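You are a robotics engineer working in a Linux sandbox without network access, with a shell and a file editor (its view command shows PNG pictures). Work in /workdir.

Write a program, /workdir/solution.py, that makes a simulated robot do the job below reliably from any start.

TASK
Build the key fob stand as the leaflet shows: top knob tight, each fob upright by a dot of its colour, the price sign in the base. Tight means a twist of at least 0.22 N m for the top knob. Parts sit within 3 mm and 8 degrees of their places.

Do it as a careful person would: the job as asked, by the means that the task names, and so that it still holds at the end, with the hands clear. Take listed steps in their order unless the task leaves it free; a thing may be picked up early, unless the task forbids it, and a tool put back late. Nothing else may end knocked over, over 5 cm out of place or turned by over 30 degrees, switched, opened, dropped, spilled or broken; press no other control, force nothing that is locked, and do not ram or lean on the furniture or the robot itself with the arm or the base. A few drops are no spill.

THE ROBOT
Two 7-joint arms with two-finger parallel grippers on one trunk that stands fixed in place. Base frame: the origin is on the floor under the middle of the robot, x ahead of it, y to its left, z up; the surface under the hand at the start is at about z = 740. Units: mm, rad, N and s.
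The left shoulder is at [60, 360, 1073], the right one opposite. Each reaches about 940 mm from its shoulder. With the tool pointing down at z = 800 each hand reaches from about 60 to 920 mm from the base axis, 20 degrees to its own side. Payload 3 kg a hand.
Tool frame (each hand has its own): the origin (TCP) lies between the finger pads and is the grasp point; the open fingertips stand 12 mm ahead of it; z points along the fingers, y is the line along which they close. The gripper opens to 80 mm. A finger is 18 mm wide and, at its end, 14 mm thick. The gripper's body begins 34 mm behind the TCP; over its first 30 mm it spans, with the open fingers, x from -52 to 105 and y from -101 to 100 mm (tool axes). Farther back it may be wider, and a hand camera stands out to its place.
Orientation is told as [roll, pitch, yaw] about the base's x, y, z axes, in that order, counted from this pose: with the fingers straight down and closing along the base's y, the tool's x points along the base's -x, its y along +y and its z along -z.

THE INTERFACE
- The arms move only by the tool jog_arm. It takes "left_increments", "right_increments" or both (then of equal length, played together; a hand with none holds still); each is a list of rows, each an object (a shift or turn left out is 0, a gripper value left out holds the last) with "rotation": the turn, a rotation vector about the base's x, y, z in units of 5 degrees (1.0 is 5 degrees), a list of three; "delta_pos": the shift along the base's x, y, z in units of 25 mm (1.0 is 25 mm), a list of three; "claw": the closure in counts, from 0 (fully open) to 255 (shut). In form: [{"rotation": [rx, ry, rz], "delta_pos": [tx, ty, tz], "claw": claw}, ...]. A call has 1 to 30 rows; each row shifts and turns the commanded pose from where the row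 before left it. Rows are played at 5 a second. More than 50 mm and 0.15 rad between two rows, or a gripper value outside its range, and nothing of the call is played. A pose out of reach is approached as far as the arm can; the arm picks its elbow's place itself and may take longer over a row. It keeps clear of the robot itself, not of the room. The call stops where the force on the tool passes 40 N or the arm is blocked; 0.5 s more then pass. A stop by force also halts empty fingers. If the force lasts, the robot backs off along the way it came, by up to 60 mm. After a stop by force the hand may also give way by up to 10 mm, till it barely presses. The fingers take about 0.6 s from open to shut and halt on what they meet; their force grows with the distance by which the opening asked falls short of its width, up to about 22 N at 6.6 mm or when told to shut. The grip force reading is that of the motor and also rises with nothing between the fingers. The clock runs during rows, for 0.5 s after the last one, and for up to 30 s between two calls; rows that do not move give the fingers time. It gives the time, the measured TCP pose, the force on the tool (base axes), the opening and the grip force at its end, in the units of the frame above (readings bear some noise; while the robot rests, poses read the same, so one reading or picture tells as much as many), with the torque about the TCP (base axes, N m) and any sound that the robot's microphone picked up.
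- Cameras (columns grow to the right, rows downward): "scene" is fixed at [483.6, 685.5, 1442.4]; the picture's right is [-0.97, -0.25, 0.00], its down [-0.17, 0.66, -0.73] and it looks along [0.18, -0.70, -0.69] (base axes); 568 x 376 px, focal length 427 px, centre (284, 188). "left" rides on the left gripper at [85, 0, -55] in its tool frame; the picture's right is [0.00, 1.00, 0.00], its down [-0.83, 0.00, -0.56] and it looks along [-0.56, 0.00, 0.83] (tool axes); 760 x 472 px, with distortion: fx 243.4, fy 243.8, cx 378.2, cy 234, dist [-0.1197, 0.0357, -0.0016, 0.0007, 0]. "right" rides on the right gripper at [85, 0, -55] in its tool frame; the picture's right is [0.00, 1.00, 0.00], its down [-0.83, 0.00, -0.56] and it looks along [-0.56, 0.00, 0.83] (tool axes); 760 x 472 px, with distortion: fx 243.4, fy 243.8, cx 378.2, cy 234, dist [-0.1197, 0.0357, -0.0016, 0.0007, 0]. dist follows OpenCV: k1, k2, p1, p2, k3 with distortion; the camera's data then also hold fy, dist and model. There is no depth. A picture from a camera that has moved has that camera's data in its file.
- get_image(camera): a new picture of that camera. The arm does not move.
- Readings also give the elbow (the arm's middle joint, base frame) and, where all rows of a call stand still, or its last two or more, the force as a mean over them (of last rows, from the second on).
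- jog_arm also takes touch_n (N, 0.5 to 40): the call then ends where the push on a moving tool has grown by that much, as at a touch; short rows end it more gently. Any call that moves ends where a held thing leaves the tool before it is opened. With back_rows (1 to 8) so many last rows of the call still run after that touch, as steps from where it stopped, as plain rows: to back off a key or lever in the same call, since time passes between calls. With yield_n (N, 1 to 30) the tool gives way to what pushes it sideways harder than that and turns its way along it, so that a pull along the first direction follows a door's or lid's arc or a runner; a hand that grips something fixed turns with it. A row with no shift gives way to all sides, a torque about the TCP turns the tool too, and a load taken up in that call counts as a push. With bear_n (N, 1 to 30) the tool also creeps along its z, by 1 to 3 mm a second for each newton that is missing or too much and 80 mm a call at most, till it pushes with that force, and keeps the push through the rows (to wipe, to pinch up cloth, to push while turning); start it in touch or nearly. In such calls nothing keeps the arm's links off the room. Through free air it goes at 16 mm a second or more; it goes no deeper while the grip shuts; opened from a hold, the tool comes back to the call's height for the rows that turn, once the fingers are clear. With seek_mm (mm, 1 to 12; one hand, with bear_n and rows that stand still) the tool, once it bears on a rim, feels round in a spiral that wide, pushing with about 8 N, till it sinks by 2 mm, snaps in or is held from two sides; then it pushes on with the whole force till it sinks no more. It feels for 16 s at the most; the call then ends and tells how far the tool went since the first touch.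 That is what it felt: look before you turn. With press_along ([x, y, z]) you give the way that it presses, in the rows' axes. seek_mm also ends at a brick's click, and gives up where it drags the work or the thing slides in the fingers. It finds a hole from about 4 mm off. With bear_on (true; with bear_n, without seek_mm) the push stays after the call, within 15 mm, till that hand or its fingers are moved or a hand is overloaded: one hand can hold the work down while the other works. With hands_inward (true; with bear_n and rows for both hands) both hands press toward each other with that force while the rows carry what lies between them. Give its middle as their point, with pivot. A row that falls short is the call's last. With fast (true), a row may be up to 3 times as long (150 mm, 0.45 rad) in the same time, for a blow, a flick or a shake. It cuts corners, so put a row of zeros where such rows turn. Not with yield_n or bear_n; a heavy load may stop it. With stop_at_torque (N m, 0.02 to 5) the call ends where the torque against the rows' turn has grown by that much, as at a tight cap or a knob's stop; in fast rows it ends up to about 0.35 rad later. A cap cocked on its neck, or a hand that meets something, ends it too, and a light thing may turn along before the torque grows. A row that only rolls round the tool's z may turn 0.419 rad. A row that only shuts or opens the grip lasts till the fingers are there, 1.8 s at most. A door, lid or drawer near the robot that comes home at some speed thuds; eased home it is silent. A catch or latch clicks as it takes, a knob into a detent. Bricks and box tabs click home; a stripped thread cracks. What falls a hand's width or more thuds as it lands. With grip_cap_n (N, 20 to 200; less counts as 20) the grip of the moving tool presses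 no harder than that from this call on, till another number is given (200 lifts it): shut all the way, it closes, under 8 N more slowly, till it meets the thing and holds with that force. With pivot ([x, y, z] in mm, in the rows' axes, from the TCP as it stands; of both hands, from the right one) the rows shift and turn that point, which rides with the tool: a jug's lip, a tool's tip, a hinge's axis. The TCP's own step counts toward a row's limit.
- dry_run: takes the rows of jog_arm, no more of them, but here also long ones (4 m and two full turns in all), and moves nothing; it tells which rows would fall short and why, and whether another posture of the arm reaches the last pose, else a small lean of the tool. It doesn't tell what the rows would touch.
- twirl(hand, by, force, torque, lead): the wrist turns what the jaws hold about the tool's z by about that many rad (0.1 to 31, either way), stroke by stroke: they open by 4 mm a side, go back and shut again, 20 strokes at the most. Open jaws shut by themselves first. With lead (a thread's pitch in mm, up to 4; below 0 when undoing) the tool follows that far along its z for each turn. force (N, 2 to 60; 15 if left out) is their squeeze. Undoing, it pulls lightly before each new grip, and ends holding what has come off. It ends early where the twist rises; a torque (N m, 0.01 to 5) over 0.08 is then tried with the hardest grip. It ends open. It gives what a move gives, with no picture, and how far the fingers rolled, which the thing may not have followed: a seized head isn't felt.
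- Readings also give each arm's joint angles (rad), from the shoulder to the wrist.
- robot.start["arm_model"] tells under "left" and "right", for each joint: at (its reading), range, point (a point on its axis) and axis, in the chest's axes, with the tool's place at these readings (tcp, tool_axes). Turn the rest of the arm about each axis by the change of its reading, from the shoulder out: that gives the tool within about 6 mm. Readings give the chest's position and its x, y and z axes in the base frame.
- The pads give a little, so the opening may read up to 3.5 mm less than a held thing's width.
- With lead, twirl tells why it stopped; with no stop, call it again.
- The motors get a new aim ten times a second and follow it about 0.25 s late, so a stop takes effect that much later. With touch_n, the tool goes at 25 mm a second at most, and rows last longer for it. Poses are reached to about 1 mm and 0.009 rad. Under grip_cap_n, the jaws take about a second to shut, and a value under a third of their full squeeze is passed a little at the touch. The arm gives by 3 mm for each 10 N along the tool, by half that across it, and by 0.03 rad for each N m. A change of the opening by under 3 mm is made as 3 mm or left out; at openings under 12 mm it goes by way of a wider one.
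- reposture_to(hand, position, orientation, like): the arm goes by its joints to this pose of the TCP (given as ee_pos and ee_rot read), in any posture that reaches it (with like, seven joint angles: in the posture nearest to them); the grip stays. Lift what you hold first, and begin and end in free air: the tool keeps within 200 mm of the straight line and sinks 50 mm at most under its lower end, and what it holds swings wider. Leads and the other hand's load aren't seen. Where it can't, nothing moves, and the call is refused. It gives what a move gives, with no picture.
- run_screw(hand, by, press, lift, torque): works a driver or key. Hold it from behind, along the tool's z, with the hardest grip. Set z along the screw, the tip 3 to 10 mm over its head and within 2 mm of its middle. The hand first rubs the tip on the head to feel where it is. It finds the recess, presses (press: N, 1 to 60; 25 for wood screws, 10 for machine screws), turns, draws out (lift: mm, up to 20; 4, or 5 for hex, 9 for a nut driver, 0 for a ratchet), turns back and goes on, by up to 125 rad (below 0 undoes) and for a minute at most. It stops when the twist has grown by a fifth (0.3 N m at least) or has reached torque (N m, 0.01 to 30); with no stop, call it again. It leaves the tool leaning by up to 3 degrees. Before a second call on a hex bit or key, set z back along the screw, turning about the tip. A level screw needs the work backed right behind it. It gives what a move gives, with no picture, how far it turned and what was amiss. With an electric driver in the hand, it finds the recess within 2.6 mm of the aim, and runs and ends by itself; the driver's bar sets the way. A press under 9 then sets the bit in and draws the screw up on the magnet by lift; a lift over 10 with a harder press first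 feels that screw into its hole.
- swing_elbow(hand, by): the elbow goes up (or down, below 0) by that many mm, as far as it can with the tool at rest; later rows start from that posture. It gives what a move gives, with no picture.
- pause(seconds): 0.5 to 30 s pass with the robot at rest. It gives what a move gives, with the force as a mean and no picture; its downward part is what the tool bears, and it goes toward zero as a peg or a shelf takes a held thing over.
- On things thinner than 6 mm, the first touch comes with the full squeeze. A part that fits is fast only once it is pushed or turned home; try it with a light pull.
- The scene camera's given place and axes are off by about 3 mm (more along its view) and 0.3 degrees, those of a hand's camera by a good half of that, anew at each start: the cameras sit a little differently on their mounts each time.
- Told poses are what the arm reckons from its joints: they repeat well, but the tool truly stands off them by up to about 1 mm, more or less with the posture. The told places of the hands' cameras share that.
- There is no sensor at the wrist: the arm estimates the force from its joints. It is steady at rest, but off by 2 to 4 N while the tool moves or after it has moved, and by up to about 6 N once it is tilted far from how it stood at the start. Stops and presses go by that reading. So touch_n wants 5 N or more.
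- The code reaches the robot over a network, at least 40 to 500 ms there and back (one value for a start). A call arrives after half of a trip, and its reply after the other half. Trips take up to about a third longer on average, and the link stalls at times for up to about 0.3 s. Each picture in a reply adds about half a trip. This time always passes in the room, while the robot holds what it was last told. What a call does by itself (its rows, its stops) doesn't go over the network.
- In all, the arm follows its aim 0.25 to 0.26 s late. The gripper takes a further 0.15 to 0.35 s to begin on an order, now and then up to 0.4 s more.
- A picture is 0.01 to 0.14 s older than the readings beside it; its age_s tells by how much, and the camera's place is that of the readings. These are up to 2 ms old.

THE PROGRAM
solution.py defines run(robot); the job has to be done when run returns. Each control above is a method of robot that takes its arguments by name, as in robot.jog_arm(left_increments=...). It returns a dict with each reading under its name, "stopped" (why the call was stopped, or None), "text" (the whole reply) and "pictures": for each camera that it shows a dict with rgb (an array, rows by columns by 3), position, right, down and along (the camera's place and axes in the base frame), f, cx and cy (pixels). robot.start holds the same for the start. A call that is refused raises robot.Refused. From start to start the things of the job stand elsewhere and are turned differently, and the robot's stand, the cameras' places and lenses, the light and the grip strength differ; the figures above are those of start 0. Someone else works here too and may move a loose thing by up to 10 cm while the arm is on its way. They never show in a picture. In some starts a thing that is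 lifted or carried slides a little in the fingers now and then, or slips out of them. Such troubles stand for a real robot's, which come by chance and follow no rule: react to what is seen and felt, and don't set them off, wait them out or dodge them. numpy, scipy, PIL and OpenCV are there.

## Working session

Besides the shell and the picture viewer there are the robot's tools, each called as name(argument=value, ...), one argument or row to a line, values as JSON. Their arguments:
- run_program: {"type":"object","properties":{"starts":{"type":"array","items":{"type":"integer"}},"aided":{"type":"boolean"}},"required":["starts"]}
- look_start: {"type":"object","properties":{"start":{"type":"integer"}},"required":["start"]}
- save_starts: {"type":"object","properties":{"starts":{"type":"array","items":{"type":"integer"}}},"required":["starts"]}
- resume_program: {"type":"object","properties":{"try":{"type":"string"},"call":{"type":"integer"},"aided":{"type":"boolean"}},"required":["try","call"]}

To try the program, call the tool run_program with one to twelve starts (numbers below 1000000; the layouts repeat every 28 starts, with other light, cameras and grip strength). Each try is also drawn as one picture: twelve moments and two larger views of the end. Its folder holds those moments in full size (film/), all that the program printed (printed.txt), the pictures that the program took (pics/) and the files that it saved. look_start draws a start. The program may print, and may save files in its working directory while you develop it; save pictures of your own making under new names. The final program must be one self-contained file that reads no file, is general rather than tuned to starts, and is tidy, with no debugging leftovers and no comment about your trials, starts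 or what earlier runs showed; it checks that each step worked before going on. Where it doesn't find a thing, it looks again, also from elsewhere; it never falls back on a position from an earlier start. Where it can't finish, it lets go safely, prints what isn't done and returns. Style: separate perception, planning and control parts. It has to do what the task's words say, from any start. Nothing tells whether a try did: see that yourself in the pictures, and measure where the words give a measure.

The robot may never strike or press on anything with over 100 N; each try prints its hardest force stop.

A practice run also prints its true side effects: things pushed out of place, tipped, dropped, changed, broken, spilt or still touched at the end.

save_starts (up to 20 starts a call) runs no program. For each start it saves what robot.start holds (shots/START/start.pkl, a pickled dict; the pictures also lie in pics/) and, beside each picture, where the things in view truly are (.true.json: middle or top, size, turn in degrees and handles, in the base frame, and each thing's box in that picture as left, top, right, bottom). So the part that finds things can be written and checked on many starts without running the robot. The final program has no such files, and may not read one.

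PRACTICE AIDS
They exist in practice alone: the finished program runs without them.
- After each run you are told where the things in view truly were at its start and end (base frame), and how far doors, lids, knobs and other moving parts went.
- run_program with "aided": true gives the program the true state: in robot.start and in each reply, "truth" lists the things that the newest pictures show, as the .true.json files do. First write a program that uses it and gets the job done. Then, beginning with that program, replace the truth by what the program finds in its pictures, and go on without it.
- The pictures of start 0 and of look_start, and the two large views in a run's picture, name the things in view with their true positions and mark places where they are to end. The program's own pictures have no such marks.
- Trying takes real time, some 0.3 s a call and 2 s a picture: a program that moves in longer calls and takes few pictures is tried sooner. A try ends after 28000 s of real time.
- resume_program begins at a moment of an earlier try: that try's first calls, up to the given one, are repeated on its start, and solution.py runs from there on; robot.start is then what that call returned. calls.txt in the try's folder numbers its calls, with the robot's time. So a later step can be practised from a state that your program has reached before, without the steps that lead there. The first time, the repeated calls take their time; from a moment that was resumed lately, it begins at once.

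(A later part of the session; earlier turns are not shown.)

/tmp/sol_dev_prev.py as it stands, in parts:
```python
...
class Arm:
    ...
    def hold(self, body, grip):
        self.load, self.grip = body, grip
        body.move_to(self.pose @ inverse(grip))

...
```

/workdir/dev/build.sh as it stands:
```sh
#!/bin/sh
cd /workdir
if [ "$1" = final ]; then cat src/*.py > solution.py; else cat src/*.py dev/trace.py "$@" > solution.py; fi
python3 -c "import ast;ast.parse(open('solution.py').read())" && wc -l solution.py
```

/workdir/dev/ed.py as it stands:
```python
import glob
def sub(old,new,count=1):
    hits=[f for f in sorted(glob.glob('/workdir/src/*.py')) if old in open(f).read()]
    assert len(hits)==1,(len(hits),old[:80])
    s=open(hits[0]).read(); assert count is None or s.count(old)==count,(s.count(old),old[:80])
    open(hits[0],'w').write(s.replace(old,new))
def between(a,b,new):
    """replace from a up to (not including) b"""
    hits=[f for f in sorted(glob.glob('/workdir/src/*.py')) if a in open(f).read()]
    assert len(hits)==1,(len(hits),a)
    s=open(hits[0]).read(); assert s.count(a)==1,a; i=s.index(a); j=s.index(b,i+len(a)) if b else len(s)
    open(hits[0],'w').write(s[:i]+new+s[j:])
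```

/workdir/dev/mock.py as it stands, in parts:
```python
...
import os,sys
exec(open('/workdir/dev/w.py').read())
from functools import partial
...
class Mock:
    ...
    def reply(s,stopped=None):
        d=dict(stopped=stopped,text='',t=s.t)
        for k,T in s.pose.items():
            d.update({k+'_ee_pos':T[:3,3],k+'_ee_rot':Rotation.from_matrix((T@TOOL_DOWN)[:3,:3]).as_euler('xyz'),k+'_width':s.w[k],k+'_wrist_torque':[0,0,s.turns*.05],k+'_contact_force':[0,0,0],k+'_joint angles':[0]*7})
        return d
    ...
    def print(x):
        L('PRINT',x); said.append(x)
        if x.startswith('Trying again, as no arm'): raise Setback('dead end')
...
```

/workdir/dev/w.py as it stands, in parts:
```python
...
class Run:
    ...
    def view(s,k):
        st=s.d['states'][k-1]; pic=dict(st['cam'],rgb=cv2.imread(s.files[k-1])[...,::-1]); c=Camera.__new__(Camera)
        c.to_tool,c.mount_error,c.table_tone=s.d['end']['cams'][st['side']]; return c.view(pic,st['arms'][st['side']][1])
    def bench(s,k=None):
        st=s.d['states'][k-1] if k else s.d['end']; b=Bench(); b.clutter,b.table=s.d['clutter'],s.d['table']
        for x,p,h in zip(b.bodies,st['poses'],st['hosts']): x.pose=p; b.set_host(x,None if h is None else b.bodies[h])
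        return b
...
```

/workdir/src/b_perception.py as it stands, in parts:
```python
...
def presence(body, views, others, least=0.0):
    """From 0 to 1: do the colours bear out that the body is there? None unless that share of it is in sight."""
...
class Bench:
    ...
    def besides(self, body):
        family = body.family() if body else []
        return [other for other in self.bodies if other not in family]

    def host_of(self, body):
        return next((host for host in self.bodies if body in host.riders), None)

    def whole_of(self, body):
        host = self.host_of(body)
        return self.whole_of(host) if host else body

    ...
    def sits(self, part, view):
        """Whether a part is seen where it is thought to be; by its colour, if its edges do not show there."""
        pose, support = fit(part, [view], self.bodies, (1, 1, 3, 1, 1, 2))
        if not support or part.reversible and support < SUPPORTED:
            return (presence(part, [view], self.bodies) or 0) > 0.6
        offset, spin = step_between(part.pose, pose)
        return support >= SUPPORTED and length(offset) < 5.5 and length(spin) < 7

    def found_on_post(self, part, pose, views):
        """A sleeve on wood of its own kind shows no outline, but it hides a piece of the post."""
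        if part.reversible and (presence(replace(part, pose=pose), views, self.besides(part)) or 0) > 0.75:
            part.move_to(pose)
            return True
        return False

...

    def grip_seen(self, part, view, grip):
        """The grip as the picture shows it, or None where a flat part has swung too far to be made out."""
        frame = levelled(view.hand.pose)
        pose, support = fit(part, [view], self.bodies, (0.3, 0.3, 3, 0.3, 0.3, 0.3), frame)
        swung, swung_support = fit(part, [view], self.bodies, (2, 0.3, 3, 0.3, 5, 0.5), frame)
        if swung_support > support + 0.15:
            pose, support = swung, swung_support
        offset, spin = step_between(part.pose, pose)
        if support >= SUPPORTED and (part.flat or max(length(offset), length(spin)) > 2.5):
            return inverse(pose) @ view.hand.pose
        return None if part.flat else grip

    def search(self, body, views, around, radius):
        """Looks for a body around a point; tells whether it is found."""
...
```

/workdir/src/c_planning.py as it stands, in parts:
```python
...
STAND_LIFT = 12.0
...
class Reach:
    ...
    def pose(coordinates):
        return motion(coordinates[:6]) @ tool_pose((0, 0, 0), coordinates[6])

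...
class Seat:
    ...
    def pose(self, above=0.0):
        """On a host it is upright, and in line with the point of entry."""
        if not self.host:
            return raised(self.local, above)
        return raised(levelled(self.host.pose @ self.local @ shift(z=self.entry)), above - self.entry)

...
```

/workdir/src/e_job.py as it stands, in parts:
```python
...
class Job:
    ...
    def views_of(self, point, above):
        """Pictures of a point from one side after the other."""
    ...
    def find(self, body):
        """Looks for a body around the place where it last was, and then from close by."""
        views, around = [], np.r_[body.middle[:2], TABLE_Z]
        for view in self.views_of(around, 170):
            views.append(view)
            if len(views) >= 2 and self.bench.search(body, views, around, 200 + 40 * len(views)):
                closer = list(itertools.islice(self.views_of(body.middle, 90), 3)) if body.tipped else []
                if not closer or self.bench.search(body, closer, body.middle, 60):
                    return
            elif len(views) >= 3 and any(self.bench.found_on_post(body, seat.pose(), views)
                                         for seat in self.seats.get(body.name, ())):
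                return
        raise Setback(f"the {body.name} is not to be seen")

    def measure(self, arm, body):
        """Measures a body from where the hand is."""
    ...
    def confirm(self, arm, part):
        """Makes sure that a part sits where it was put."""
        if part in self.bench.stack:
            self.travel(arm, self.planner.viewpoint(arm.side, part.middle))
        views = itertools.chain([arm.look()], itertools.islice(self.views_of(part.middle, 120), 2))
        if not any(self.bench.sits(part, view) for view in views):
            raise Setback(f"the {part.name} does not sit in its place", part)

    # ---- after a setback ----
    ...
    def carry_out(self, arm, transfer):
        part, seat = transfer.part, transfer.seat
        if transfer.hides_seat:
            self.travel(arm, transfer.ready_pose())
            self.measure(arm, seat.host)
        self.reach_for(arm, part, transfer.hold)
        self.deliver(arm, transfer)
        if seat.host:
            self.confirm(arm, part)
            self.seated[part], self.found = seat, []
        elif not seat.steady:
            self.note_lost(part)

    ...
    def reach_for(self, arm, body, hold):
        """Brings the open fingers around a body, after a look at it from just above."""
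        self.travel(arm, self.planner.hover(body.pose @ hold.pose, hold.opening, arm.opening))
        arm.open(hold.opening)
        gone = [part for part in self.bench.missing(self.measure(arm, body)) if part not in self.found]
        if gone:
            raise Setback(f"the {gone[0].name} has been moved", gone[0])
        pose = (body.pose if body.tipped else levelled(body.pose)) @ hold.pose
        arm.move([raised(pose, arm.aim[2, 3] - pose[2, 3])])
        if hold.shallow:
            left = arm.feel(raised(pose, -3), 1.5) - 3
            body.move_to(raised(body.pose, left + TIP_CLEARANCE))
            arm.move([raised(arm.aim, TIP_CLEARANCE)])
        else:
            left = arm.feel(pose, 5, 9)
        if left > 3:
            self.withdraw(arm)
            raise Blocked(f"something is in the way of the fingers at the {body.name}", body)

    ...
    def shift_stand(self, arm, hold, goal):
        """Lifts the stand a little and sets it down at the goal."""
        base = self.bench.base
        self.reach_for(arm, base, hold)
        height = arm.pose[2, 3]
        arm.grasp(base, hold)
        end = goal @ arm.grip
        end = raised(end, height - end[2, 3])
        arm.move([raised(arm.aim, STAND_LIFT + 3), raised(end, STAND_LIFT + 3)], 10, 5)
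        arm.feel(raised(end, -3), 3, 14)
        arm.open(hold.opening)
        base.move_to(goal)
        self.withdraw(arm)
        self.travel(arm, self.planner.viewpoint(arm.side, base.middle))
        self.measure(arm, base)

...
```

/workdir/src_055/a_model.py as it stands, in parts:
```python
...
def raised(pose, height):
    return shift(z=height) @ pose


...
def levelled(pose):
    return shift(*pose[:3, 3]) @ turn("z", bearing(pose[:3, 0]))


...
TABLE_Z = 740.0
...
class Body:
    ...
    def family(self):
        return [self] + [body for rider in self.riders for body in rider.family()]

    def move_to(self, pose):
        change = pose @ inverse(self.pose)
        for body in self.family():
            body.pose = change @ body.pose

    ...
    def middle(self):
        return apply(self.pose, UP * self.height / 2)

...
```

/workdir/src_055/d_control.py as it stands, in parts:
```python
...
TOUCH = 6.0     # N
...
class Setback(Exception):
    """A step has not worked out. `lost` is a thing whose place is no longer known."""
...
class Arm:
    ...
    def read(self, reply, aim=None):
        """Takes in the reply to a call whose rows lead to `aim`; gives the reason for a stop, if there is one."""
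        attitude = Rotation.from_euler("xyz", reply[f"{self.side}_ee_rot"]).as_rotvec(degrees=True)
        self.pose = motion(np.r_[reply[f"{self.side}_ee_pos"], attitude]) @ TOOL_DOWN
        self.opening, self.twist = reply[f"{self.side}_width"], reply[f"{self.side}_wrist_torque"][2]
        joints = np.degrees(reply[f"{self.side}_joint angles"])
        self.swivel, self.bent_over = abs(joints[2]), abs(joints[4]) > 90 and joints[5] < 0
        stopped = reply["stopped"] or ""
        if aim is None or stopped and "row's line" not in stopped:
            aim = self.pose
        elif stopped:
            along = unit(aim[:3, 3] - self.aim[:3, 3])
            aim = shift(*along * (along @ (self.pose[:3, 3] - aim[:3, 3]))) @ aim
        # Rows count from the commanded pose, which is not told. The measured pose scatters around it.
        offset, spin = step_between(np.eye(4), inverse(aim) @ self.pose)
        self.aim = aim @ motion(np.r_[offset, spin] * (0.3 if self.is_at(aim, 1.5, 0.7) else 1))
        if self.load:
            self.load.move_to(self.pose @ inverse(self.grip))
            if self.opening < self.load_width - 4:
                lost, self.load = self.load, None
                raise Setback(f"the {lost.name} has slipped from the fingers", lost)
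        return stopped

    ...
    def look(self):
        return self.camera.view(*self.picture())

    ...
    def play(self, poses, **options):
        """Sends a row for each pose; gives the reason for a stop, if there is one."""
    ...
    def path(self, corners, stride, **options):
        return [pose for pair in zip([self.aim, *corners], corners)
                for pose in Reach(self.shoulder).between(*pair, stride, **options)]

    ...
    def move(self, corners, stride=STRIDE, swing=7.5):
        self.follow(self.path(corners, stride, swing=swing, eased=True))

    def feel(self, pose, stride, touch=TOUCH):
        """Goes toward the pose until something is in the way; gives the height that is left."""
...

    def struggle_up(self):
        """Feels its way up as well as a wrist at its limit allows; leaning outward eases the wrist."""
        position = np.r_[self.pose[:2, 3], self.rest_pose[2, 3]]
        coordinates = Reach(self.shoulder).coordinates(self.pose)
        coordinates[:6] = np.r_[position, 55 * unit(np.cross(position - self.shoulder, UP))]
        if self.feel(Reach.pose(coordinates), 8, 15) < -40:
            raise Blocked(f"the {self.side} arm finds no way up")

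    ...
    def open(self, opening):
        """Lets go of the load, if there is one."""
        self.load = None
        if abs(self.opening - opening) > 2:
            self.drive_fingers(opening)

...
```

View /workdir/tmp/a.png

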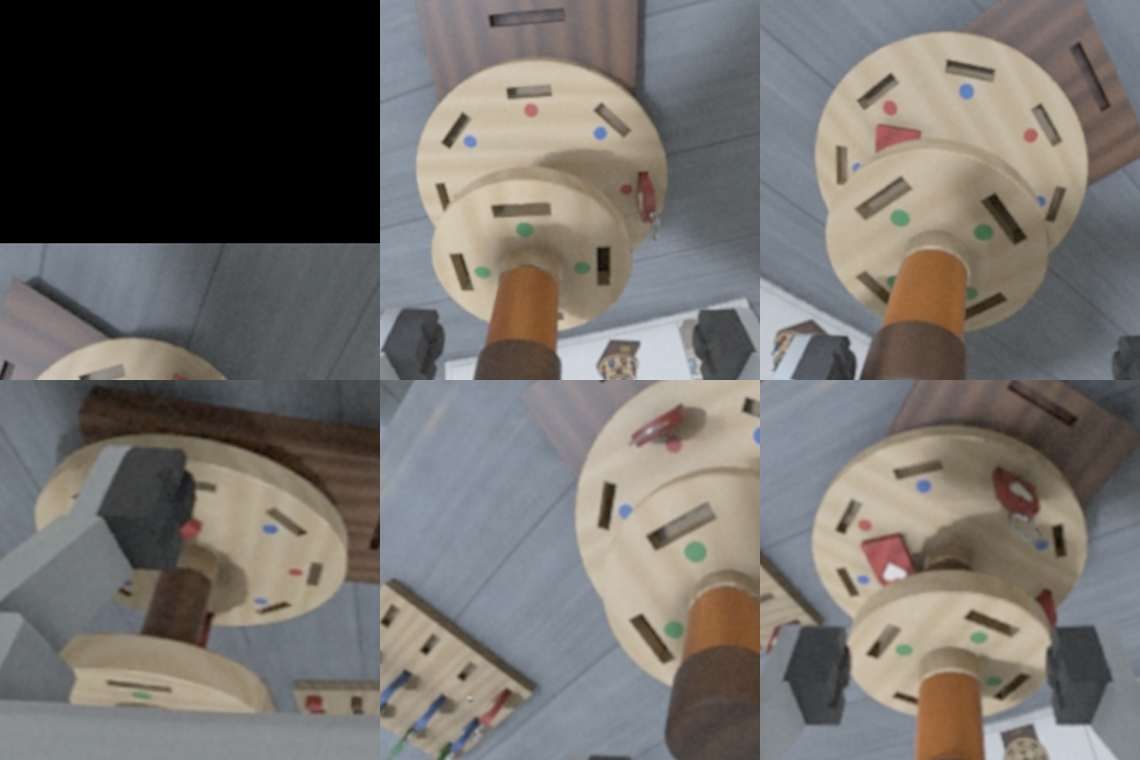

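```bash
cd /workdir; grep -c "> shift_stand" runs/0[3-5][0-9]_start*/log.txt | awk -F: '{s+=$2;n++} END{print s,n}'; for f in $(grep -l "base has slipped" runs/0[3-5][0-9]_start*/log.txt); do echo $f; grep -B4 "base has slipped" $f | grep jog | sed -E 's/ +/ /g; s/ q \[[^]]*\]//' | cut -c1-150; done; cat > tmp/pk.py <<'E'
import glob,re,numpy as np
for f in sorted(glob.glob('runs/05[35]_start*/log.txt')):
    L=open(f).read().split('\n'); out=[]
    for i,l in enumerate(L):
        if '> shift_stand' in l:
            J=[x for x in L[i:i+25] if ' jog ' in x]
            for k,x in enumerate(J):
                if "'touch_n': 14" in x:
                    g=lambda x:np.array(re.search(r'F \[([^\]]*)\]',x).group(1).split(),float)
                    w=[y for y in J[:k] if re.search(r'jog . 1 ',y)][-1]
                    out.append('%s w%s'%(np.round(g(J[k-1])-g(w),1),re.search(r' w ([\d.]+)',J[k-1]).group(1))); break
    print(f[5:17],*out)
E
python3 tmp/pk.py | sed -E 's/ +/ /g' | cut -c1-150
```

```text
260 107
runs/056_start174/log.txt
 318 838 jog l 1 [745.1 56.2 956.7] [ -0.1 -0.1 -68.8] F [-2.7 -0.8 0.9] Tz 0.11 w 36.0 
 319 844 jog l 24 [717.7 207.2 973.2] [ 0.1 -0.9 -68.8] F [-0.1 -4.4 0.6] Tz 0.12 w 32.4 
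 320 845 jog l 1 [716.7 211.3 971.3] [ 0. 0. -68.6] F [-1.4 1.9 1.9] Tz -0.07 w 0.0 stopped in row 1 (left hand): the held thing left the tool; the co
053_start152 [0. 0. 0.] w35.9
053_start153 [ 1. -3. -11.3] w36.0 [0. 0. 0.] w35.6
053_start154 [0. 0. 0.] w35.2 [ -0.3 -1.3 -12.2] w34.8
053_start155 [ -0.3 -1.2 -11. ] w35.9
053_start156 [ -0.5 -0.9 -12.5] w35.7
053_start157 [ 1.9 0.9 -10.6] w35.3 [ 4. 2.8 -14.4] w36.1 [ 1.6 0.9 -10.5] w35.6
053_start158 [-0.3 0.7 -9.8] w14.1 [ -1.6 1.6 -10.5] w35.4 [ -1.2 -0.5 -10.4] w35.6 [-0.4 0.5 -9.6] w35.0 [ 0.4 0.2 -14.6] w35.2
053_start159 [ 2.7 2. -13.5] w35.6 [ -1.7 0.4 -11.4] w35.4
053_start160 [ 0.1 -0.6 -9.9] w36.0 [ 0.9 1.1 -11.3] w36.0 [ 1. 2.1 -11.9] w36.0
053_start161 [-0.6 0.6 -6.2] w13.9 [-3.1 1.7 -8.7] w13.9 [ 0.9 0.8 -12.2] w35.8 [-0.2 3.5 -9.8] w35.5 [ 0.1 -0.8 -12.4] w35.3 [ -1.3 1.8 -11.7] w35.5
053_start162 [ 0.8 -1.5 -10.4] w14.0
053_start163 [ 0.4 -2.4 -11.4] w35.9 [ -0.7 0.6 -10.9] w34.7 [ 1.9 -2.1 -14.1] w36.1
055_start164 [ 2.6 0.8 -10.7] w14.1 [ -1.1 -0.5 -11.7] w35.7 [ -1.2 -1. -11.6] w35.9 [0. 0. 0.] w35.9
055_start165 [ 2.3 -1.1 -15.2] w35.9 [ -1.1 0.4 -10.7] w35.9
055_start166
055_start167 [ -0.9 2.2 -10.3] w35.1 [ 1.5 -0.2 -13.8] w35.9 [0. 0. 0.] w35.9
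055_start168 [ 3. 0.8 -11.4] w35.6 [ -1.3 1.9 -11. ] w35.9 [ 1.1 1.4 -10. ] w35.2
055_start169 [ 0.6 0.9 -9.3] w35.3 [ 2.6 0.5 -12.3] w35.0 [ 0.1 0.5 -14.1] w35.0
055_start170 [ 1.1 -0.8 -9.8] w35.9 [ -0.4 -1.7 -11.6] w36.0 [0. 0. 0.] w35.0
055_start171 [ -0.3 1. -11. ] w36.0 [ -1.3 -0.1 -11.9] w36.0 [ 0.1 -0.1 -12.4] w35.3
055_start172 [ 1.6 1. -12.9] w35.2 [ 0.4 -1.6 -12.7] w36.1
055_start173 [ 1.1 0.1 -7. ] w14.0 [ 2.4 0. -6.1] w14.0 [ 1.3 0.6 -10.8] w35.9 [ -1.2 -0.9 -10.9] w35.9 [ -0.1 -0.1 -10.8] w35.4
055_start174 [ 0.7 1.2 -9.7] w14.0 [ -0.5 -1.4 -10.4] w14.0 [-0.3 0.6 -8.5] w14.0
055_start175 [ 2.6 0.4 -11.6] w35.3
```

```bash
cd /workdir; cat > tmp/t.py <<'E'
exec(open('/workdir/dev/w.py').read())
import re
H=np.zeros(10,int)
for d in sorted(glob.glob('/workdir/runs/05[35]_start*')):
    R=Run(d.split('/')[-1]); txt=open(d+'/log.txt').read()
    ks=sorted({int(k) for k in re.findall(r'fit (?:sits|refine) (?:\w+ fob|sign) pic (\d+)',txt)})
    for k in ks:
        B=R.bench(k); v=R.view(k); st=R.d['states'][k-1]
        for p in B.fobs+[B.sign]:
            if B.whole_of(p) is B.base and B.bodies.index(p) not in st['todo']:
                s=presence(p,[v],B.bodies,0.3)
                if s is not None:
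                    H[min(int(s*10),9)]+=1
                    if s<0.3: print(d[-8:],k,p.name,round(s,2),flush=True)
print(H)
E
time python3 tmp/t.py
```

```text
[  0   0   0   0   0   6  24 210 582 406]
real	1m11.384s
user	2m18.393s
sys	0m1.302s
```

```bash
cd /workdir; cat > tmp/e1.py <<'E'
exec(open('/workdir/dev/ed.py').read())
between('''    def found_on_post(self''','''    def grip_seen(self''','''    def found_at(self, part, pose, views):
        """Puts the part at this pose if the colours alone bear that out, and tells whether they do."""
        found = (presence(replace(part, pose=pose), views, self.besides(part)) or 0) > 0.7
        if found:
            part.move_to(pose)
        return found

    def missing(self, view):
        """The parts, loose or in the stand's slots, that the picture shows to be gone from their places."""
        parts = [part for part in self.parts if not self.host_of(part) or part.flat and part in self.base.family()]
        shares = {part: presence(part, [view], self.bodies, 0.3) for part in parts}
        return [part for part, share in shares.items() if share is not None and share < 0.1]

''')
sub('''        views, around = [], np.r_[body.middle[:2], TABLE_Z]
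''','''        views, around = [], np.r_[body.middle[:2], TABLE_Z]
        # In its seat a part may show too little of its outline, as a sleeve does on wood of its own kind.
        seats = [self.seated[body]] if body in self.seated else self.seats[body.name] if body.reversible else []
''')
sub('''            elif len(views) >= 3 and any(self.bench.found_on_post(body, seat.pose(), views)
                                         for seat in self.seats.get(body.name, ())):
''','''            elif len(views) >= 3 and any(self.bench.found_at(body, seat.pose(), views) for seat in seats):
''')
sub('''        views = itertools.chain([arm.look()], itertools.islice(self.views_of(part.middle, 120), 2))
        if not any(self.bench.sits(part, view) for view in views):
            raise Setback(f"the {part.name} does not sit in its place", part)
''','''        for view in itertools.chain([arm.look()], itertools.islice(self.views_of(part.middle, 120), 2)):
            if self.bench.sits(part, view):
                return view
        raise Setback(f"the {part.name} does not sit in its place", part)

    def check_others(self, view):
        """Makes sure that no part in this picture has left its place."""
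        for part in self.bench.missing(view):
            if part not in self.found:
                raise Setback(f"the {part.name} has left its place", part)
''')
sub('''        gone = [part for part in self.bench.missing(self.measure(arm, body)) if part not in self.found]
        if gone:
            raise Setback(f"the {gone[0].name} has been moved", gone[0])
''','''        self.check_others(self.measure(arm, body))
''')
sub('''            self.confirm(arm, part)
            self.seated[part], self.found = seat, []
''','''            view = self.confirm(arm, part)
            self.seated[part], self.found = seat, []
            self.check_others(view)
''')
sub('''        arm.move([raised(arm.aim, STAND_LIFT + 3), raised(end, STAND_LIFT + 3)], 10, 5)
        arm.feel(raised(end, -3), 3, 14)
        arm.open(hold.opening)
        base.move_to(goal)
''','''        arm.move([raised(arm.aim, STAND_LIFT + 3)], 10)
        if arm.ferry(raised(end, STAND_LIFT + 3)):
            arm.feel(raised(arm.aim, -STAND_LIFT - 6), 3, 14)
        arm.open(hold.opening)
        base.move_to(raised(levelled(base.pose), goal[2, 3] - base.pose[2, 3]))
''')
sub('''    def struggle_up(self):''','''    def ferry(self, pose):
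        """Carries a heavy load toward the pose, but halts where it sinks to the table; tells whether it still hangs."""
        weight = self.weight
        for _ in range(12):
            stopped = self.play(self.path([pose], 10, swing=5, eased=True), touch_n=TOUCH)
            if not stopped or self.weight < weight - 8:
                break
        return not stopped or self.weight >= weight - 8

    def struggle_up(self):''')
sub('''        joints = np.degrees(''','''        self.weight = -reply[f"{self.side}_contact_force"][2]
        joints = np.degrees(''')
E
python3 tmp/e1.py; python3 dev/lint.py; cat dev/mkresume.py; grep -n "^ 31[2-5]" runs/056_start174/log.txt | cut -c1-120; grep -n "pic 47" runs/056_start174/log.txt | head -1
```

```text
ARITY 1105 lean_of(poses).apply(unit((flange - self.shoulder) * (1, 1, 0)))
ARITY 1132 lean.inv().apply(-pose[:3, 0])
undefined set()
foreign attributes Refused T __annotations__ accumulate all any append argmax argmin as_matrix as_rotvec astype copy default_rng extend fromkeys get inv items join max min permutation pop ravel repeat reshape reverse shape solve sum svd tolist transpose
long []
"""mkresume.py RUN PIC 'code run instead of the survey' ['stop condition']: builds solution.py for resume_program"""
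import sys,pickle,base64,zlib,os,glob
run,k,code=sys.argv[1],int(sys.argv[2]),sys.argv[3]; stop=sys.argv[4] if len(sys.argv)>4 else 'False'
d=pickle.load(open(f'/workdir/runs/{run}/states.pkl','rb')); st=d['states'][k-1]; st.pop('cam'); st['cams']=d['end']['cams']
s0=pickle.load(open('/workdir/shots/0/start.pkl','rb'))
for p in s0['pictures'].values(): p.pop('rgb')
blob=base64.b64encode(zlib.compress(pickle.dumps((s0,st,d['clutter'],d['table']))))
open('/workdir/tmp/resume.py','w').write(f'''
import base64, zlib
_s0, _st, _clutter, _table = pickle.loads(zlib.decompress(base64.b64decode({blob!r})))
_spy = _Spy.__init__
def _spy2(s, r): _spy(s, r); s.start = _s0 | {{a: b for a, b in r.start.items() if a != 'pictures'}}
_Spy.__init__ = _spy2
def _lay(job, part, attitudes):
    """stages a part: sets it down gently in one of these attitudes"""
    t = job.choose(job.planner.transfers(part, job.planner.table_seats(part, attitudes)))
    job.carry_out(job.arms[t.side], t); job.note_lost(part)
def _lying(part): return [a for a in resting_attitudes(part, True) if tilt(a[0]) > 6]
def _restore(job):
    b = job.bench; b.clutter, b.table = _clutter, _table
    for x, p, h in zip(b.bodies, _st['poses'], _st['hosts']): x.pose = p; b.set_host(x, None if h is None else b.bodies[h])
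    for s, a in job.arms.items(): a.camera.to_tool, a.camera.mount_error, a.camera.table_tone = _st['cams'][s]
    for i, x in enumerate(b.bodies):
        if x in b.parts and i not in _st['todo']: job.seated[x] = min(job.seats[x.name], key=lambda s: length(s.pose()[:3, 3] - x.pose[:3, 3]))
    job.knob_tight = _st['tight']
    exec({code!r}, globals() | dict(job=job, b=b))
Job.survey = _restore
_next = Job.next_step
def _next2(job):
    b = job.bench
    if {stop}: raise KeyboardInterrupt
    _next(job)
Job.next_step = _next2
_build = Job.build
def _build2(job):
    try: _build(job)
    except KeyboardInterrupt: print('practice step done')
Job.build = _build2
''')
os.system('/workdir/dev/build.sh /workdir/tmp/resume.py')
410: 312   826  > shift_stand left H([ -0.    0.5 219. ] z[ 0.  0. -1.] w36+14) [717.  206.8 740.    0.    0.   -9.7]
411: 313   831   jog l 18  [746.8  57.4 986. ] [  0.1   0.2 -68.8] F [-0.4  0.2  1.2] Tz 0.01 w 0.0 q [ 0.232  0.759  0.
412: 314   833   jog l 1  [746.9  57.7 986.4] [  0.1   0.2 -68.8] F [-0.4  0.4  1.3] Tz 0.00 w 50.4 q [ 0.232  0.757  0.
413: 315   833   pic 48 left
414: 315   833   fit refine base pic 48 [745.4  55.5 738.   -0.    0.4  -9.6] d [-1.67 -1.32 -1.48  0.03  0.44  0.09] su
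402: 309   790   pic 47 right
```

```bash
cd /workdir; cat > tmp/e1.py <<'E'
exec(open('/workdir/dev/ed.py').read())
sub('''        if arm.ferry(raised(end, STAND_LIFT + 3)):
            arm.feel(raised(arm.aim, -STAND_LIFT - 6), 3, 14)
''','''        arm.ferry(raised(end, STAND_LIFT + 3))
        arm.feel(raised(arm.aim, -STAND_LIFT - 6), 3, 14)
''')
between('''    def ferry(self, pose):''','''    def struggle_up''','''    def ferry(self, pose):
        """Carries a heavy load toward the pose, but halts where its weight leaves the hand."""
        weight = self.weight
        for _ in range(12):
            if not self.play(self.path([pose], 10, swing=5, eased=True), touch_n=TOUCH) or self.weight < weight - 7:
                return

''')
E
python3 tmp/e1.py; python3 dev/lint.py | tail -1; python3 dev/mkresume.py 056_start174 47 'pass' '_S["n"]>14'
```

```text
long []
2554 solution.py
```

resume_program(
  try="056_start174",
  call=309,
)

```text
start 174: the program ran to its end; ended at 859 s after 18 calls; force stops 0; side effects: none; picture: runs/057_start174/film.png
truly, at the start (base frame, mm): stand base middle [759.0, 83.0, 847.0], turned -97.0 degrees; short sleeve middle [658.0, 229.0, 750.0], turned -155.0 degrees; long sleeve middle [914.0, 144.0, 767.0], turned 80.0 degrees; orange sleeve middle [584.0, 25.0, 762.0], turned 164.0 degrees; large tier middle [764.0, 379.0, 755.0], turned -87.0 degrees; small tier middle [842.0, -92.0, 755.0], turned -167.0 degrees; red key fob middle [610.0, -101.0, 778.0], turned -87.0 degrees; blue key fob middle [613.0, -163.0, 778.0], turned -87.0 degrees; red key fob middle [650.0, -98.0, 778.0], turned -87.0 degrees; blue key fob middle [653.0, -160.0, 778.0], turned -87.0 degrees; red key fob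 middle [690.0, -96.0, 778.0], turned -87.0 degrees; blue key fob middle [693.0, -158.0, 778.0], turned -87.0 degrees; red key fob middle [729.0, -94.0, 778.0], turned -87.0 degrees; blue key fob middle [733.0, -156.0, 778.0], turned -87.0 degrees; green key fob middle [616.0, -224.0, 778.0], turned -87.0 degrees; green key fob middle [656.0, -222.0, 778.0], turned -87.0 degrees
truly, at the end (base frame, mm): stand base middle [697.0, 168.0, 847.0], turned -100.0 degrees; long sleeve middle [726.0, 163.0, 841.0], turned 129.0 degrees; orange sleeve middle [726.0, 162.0, 920.0], turned 172.0 degrees; large tier middle [726.0, 162.0, 799.0], turned -100.0 degrees; small tier middle [726.0, 163.0, 883.0], turned 170.0 degrees; red key fob middle [740.0, 237.0, 822.0], turned 170.0 degrees; blue key fob middle [613.0, -163.0, 778.0], turned -87.0 degrees; red key fob middle [712.0, 88.0, 822.0], turned 170.0 degrees; blue key fob middle [653.0, -160.0, 778.0], turned -87.0 degrees; red key fob middle [720.0, -54.0, 750.0], turned -81.0 degrees; blue key fob middle [693.0, -158.0, 778.0], turned -87.0 degrees; red key fob middle [730.0, -95.0, 778.0], turned -87.0 degrees; blue key fob middle [733.0, -156.0, 778.0], turned -87.0 degrees; green key fob middle [616.0, -224.0, 778.0], turned -87.0 degrees; green key fob middle [656.0, -222.0, 778.0], turned -87.0 degrees; green key fob middle [696.0, -220.0, 778.0], turned -87.0 degrees
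[16] practice step done
[18] Not done: red fob not in place, red fob not in place, blue fob not in place, blue fob not in place, blue fob n
calls 18 pics 2 sim 859.2 real 1011 heard []
```

```bash
cd /workdir; W=200 dev/lg 057_start174 0 18 all
```

```text
0 = choose -> None
0 = choose -> None
0 = choose -> None
0 = choose -> None
0 = stand_goal red fob -> [717. 206.8 740. 0. 0. -9.7]
1 dry 14 every row is in reach
2 jog r 22 [389.1 -540.6 1081.] [-0.2 0. -0.2] F [1.5 0. 0.3] Tz -0.03 w 79.9 
3 dry 18 every row is in reach
3 > shift_stand left H([0 0.5 219.] z[0. 0. -1.] w36+14) [717. 206.8 740. 0. 0. -9.7]
4 jog l 18 [746.9 57.9 986.2] [-0.2 -0.2 -68.9] F [-0.7 0.3 1.9] Tz -0.03 w 0.0 
5 jog l 1 [746.8 57.8 986.2] [-0.3 -0.2 -69.] F [-0.5 0. 1.2] Tz 0.07 w 50.4 
6 pic 1 left
6 fit refine base pic 1 [744.9 55.6 738.1 0 0.5 -9.6] d [-2.17 -1.24 -1.35 0.06 0.47 0.08] sup 0.81 pres 0.39
7 jog l 1 [745.2 56.4 986.] [0.2 0. -68.5] F [-0.1 -0.8 1.] Tz 0.10 w 50.4 
8 jog l 6 {t9} [745.1 56.2 957.7] [0.2 0. -68.5] F [-0.7 0.5 2.] Tz 0.04 w 50.4 
8 = feel [744.9 56.1 957.1 0. 0. -68.7] -> 0.58
9 jog l 1 [744.8 55.9 957.4] [0.2 0. -68.5] F [-4.2 0.9 2.5] Tz 0.01 w 36.0 
10 jog l 5 [745.7 56.1 972.1] [-0.2 0.3 -68.5] F [-0.8 0.5 -11.2] Tz 0.01 w 36.0 
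11 jog l 19 {t6.0} [725. 164.3 972.8] [0.2 -0.1 -69.] F [-1.5 0.6 1.1] Tz 0.03 w 38.2 STOP 14  touch
12 jog l 6 {t14} [724.8 164.4 972.6] [0.3 0. -69.] F [-0.9 0.3 1.1] Tz 0.03 w 34.2 STOP 4  touch
12 = feel [725. 164.3 954.6 0.1 -0.2 -68.8] -> 17.96
13 jog l 1 [724.8 164.4 972.6] [0.3 0. -69.1] F [-1.3 0.4 1.2] Tz -0.01 w 50.4 
14 jog l 5 [724.6 164.5 997.7] [0.3 -0.1 -69.] F [-0.2 0.7 -0.4] Tz -0.14 w 50.4 
15 jog l 15 [620.5 196. 967.2] [0.1 0. -16.5] F [0.3 0.9 2.1] Tz 0.06 w 50.4 
16 pic 2 left
16 fit refine base pic 2 [724. 161. 737.9 -0.2 0.3 -10.2] d [-1.74 -3.27 -2.11 -0.15 0.36 -0.31] sup 0.86 pres 0.95
16 PRINT practice step done
16 > finish
17 dry 9 every row is in reach
18 jog l 13 [389.9 539.9 1079.] [-0.1 -0.1 0.1] F [-0.6 -1. 0.8] Tz -0.05 w 50.4 
18 PRINT Not done: red fob not in place, red fob not in place, blue fob not in place, blue fob not in place, blue fob not in place, blue fob not in place, green fob not in place, green fob not in plac
```

```bash
cd /workdir; dev/build.sh; rm -rf src_058; cp -r src src_058
```

```text
2523 solution.py
```

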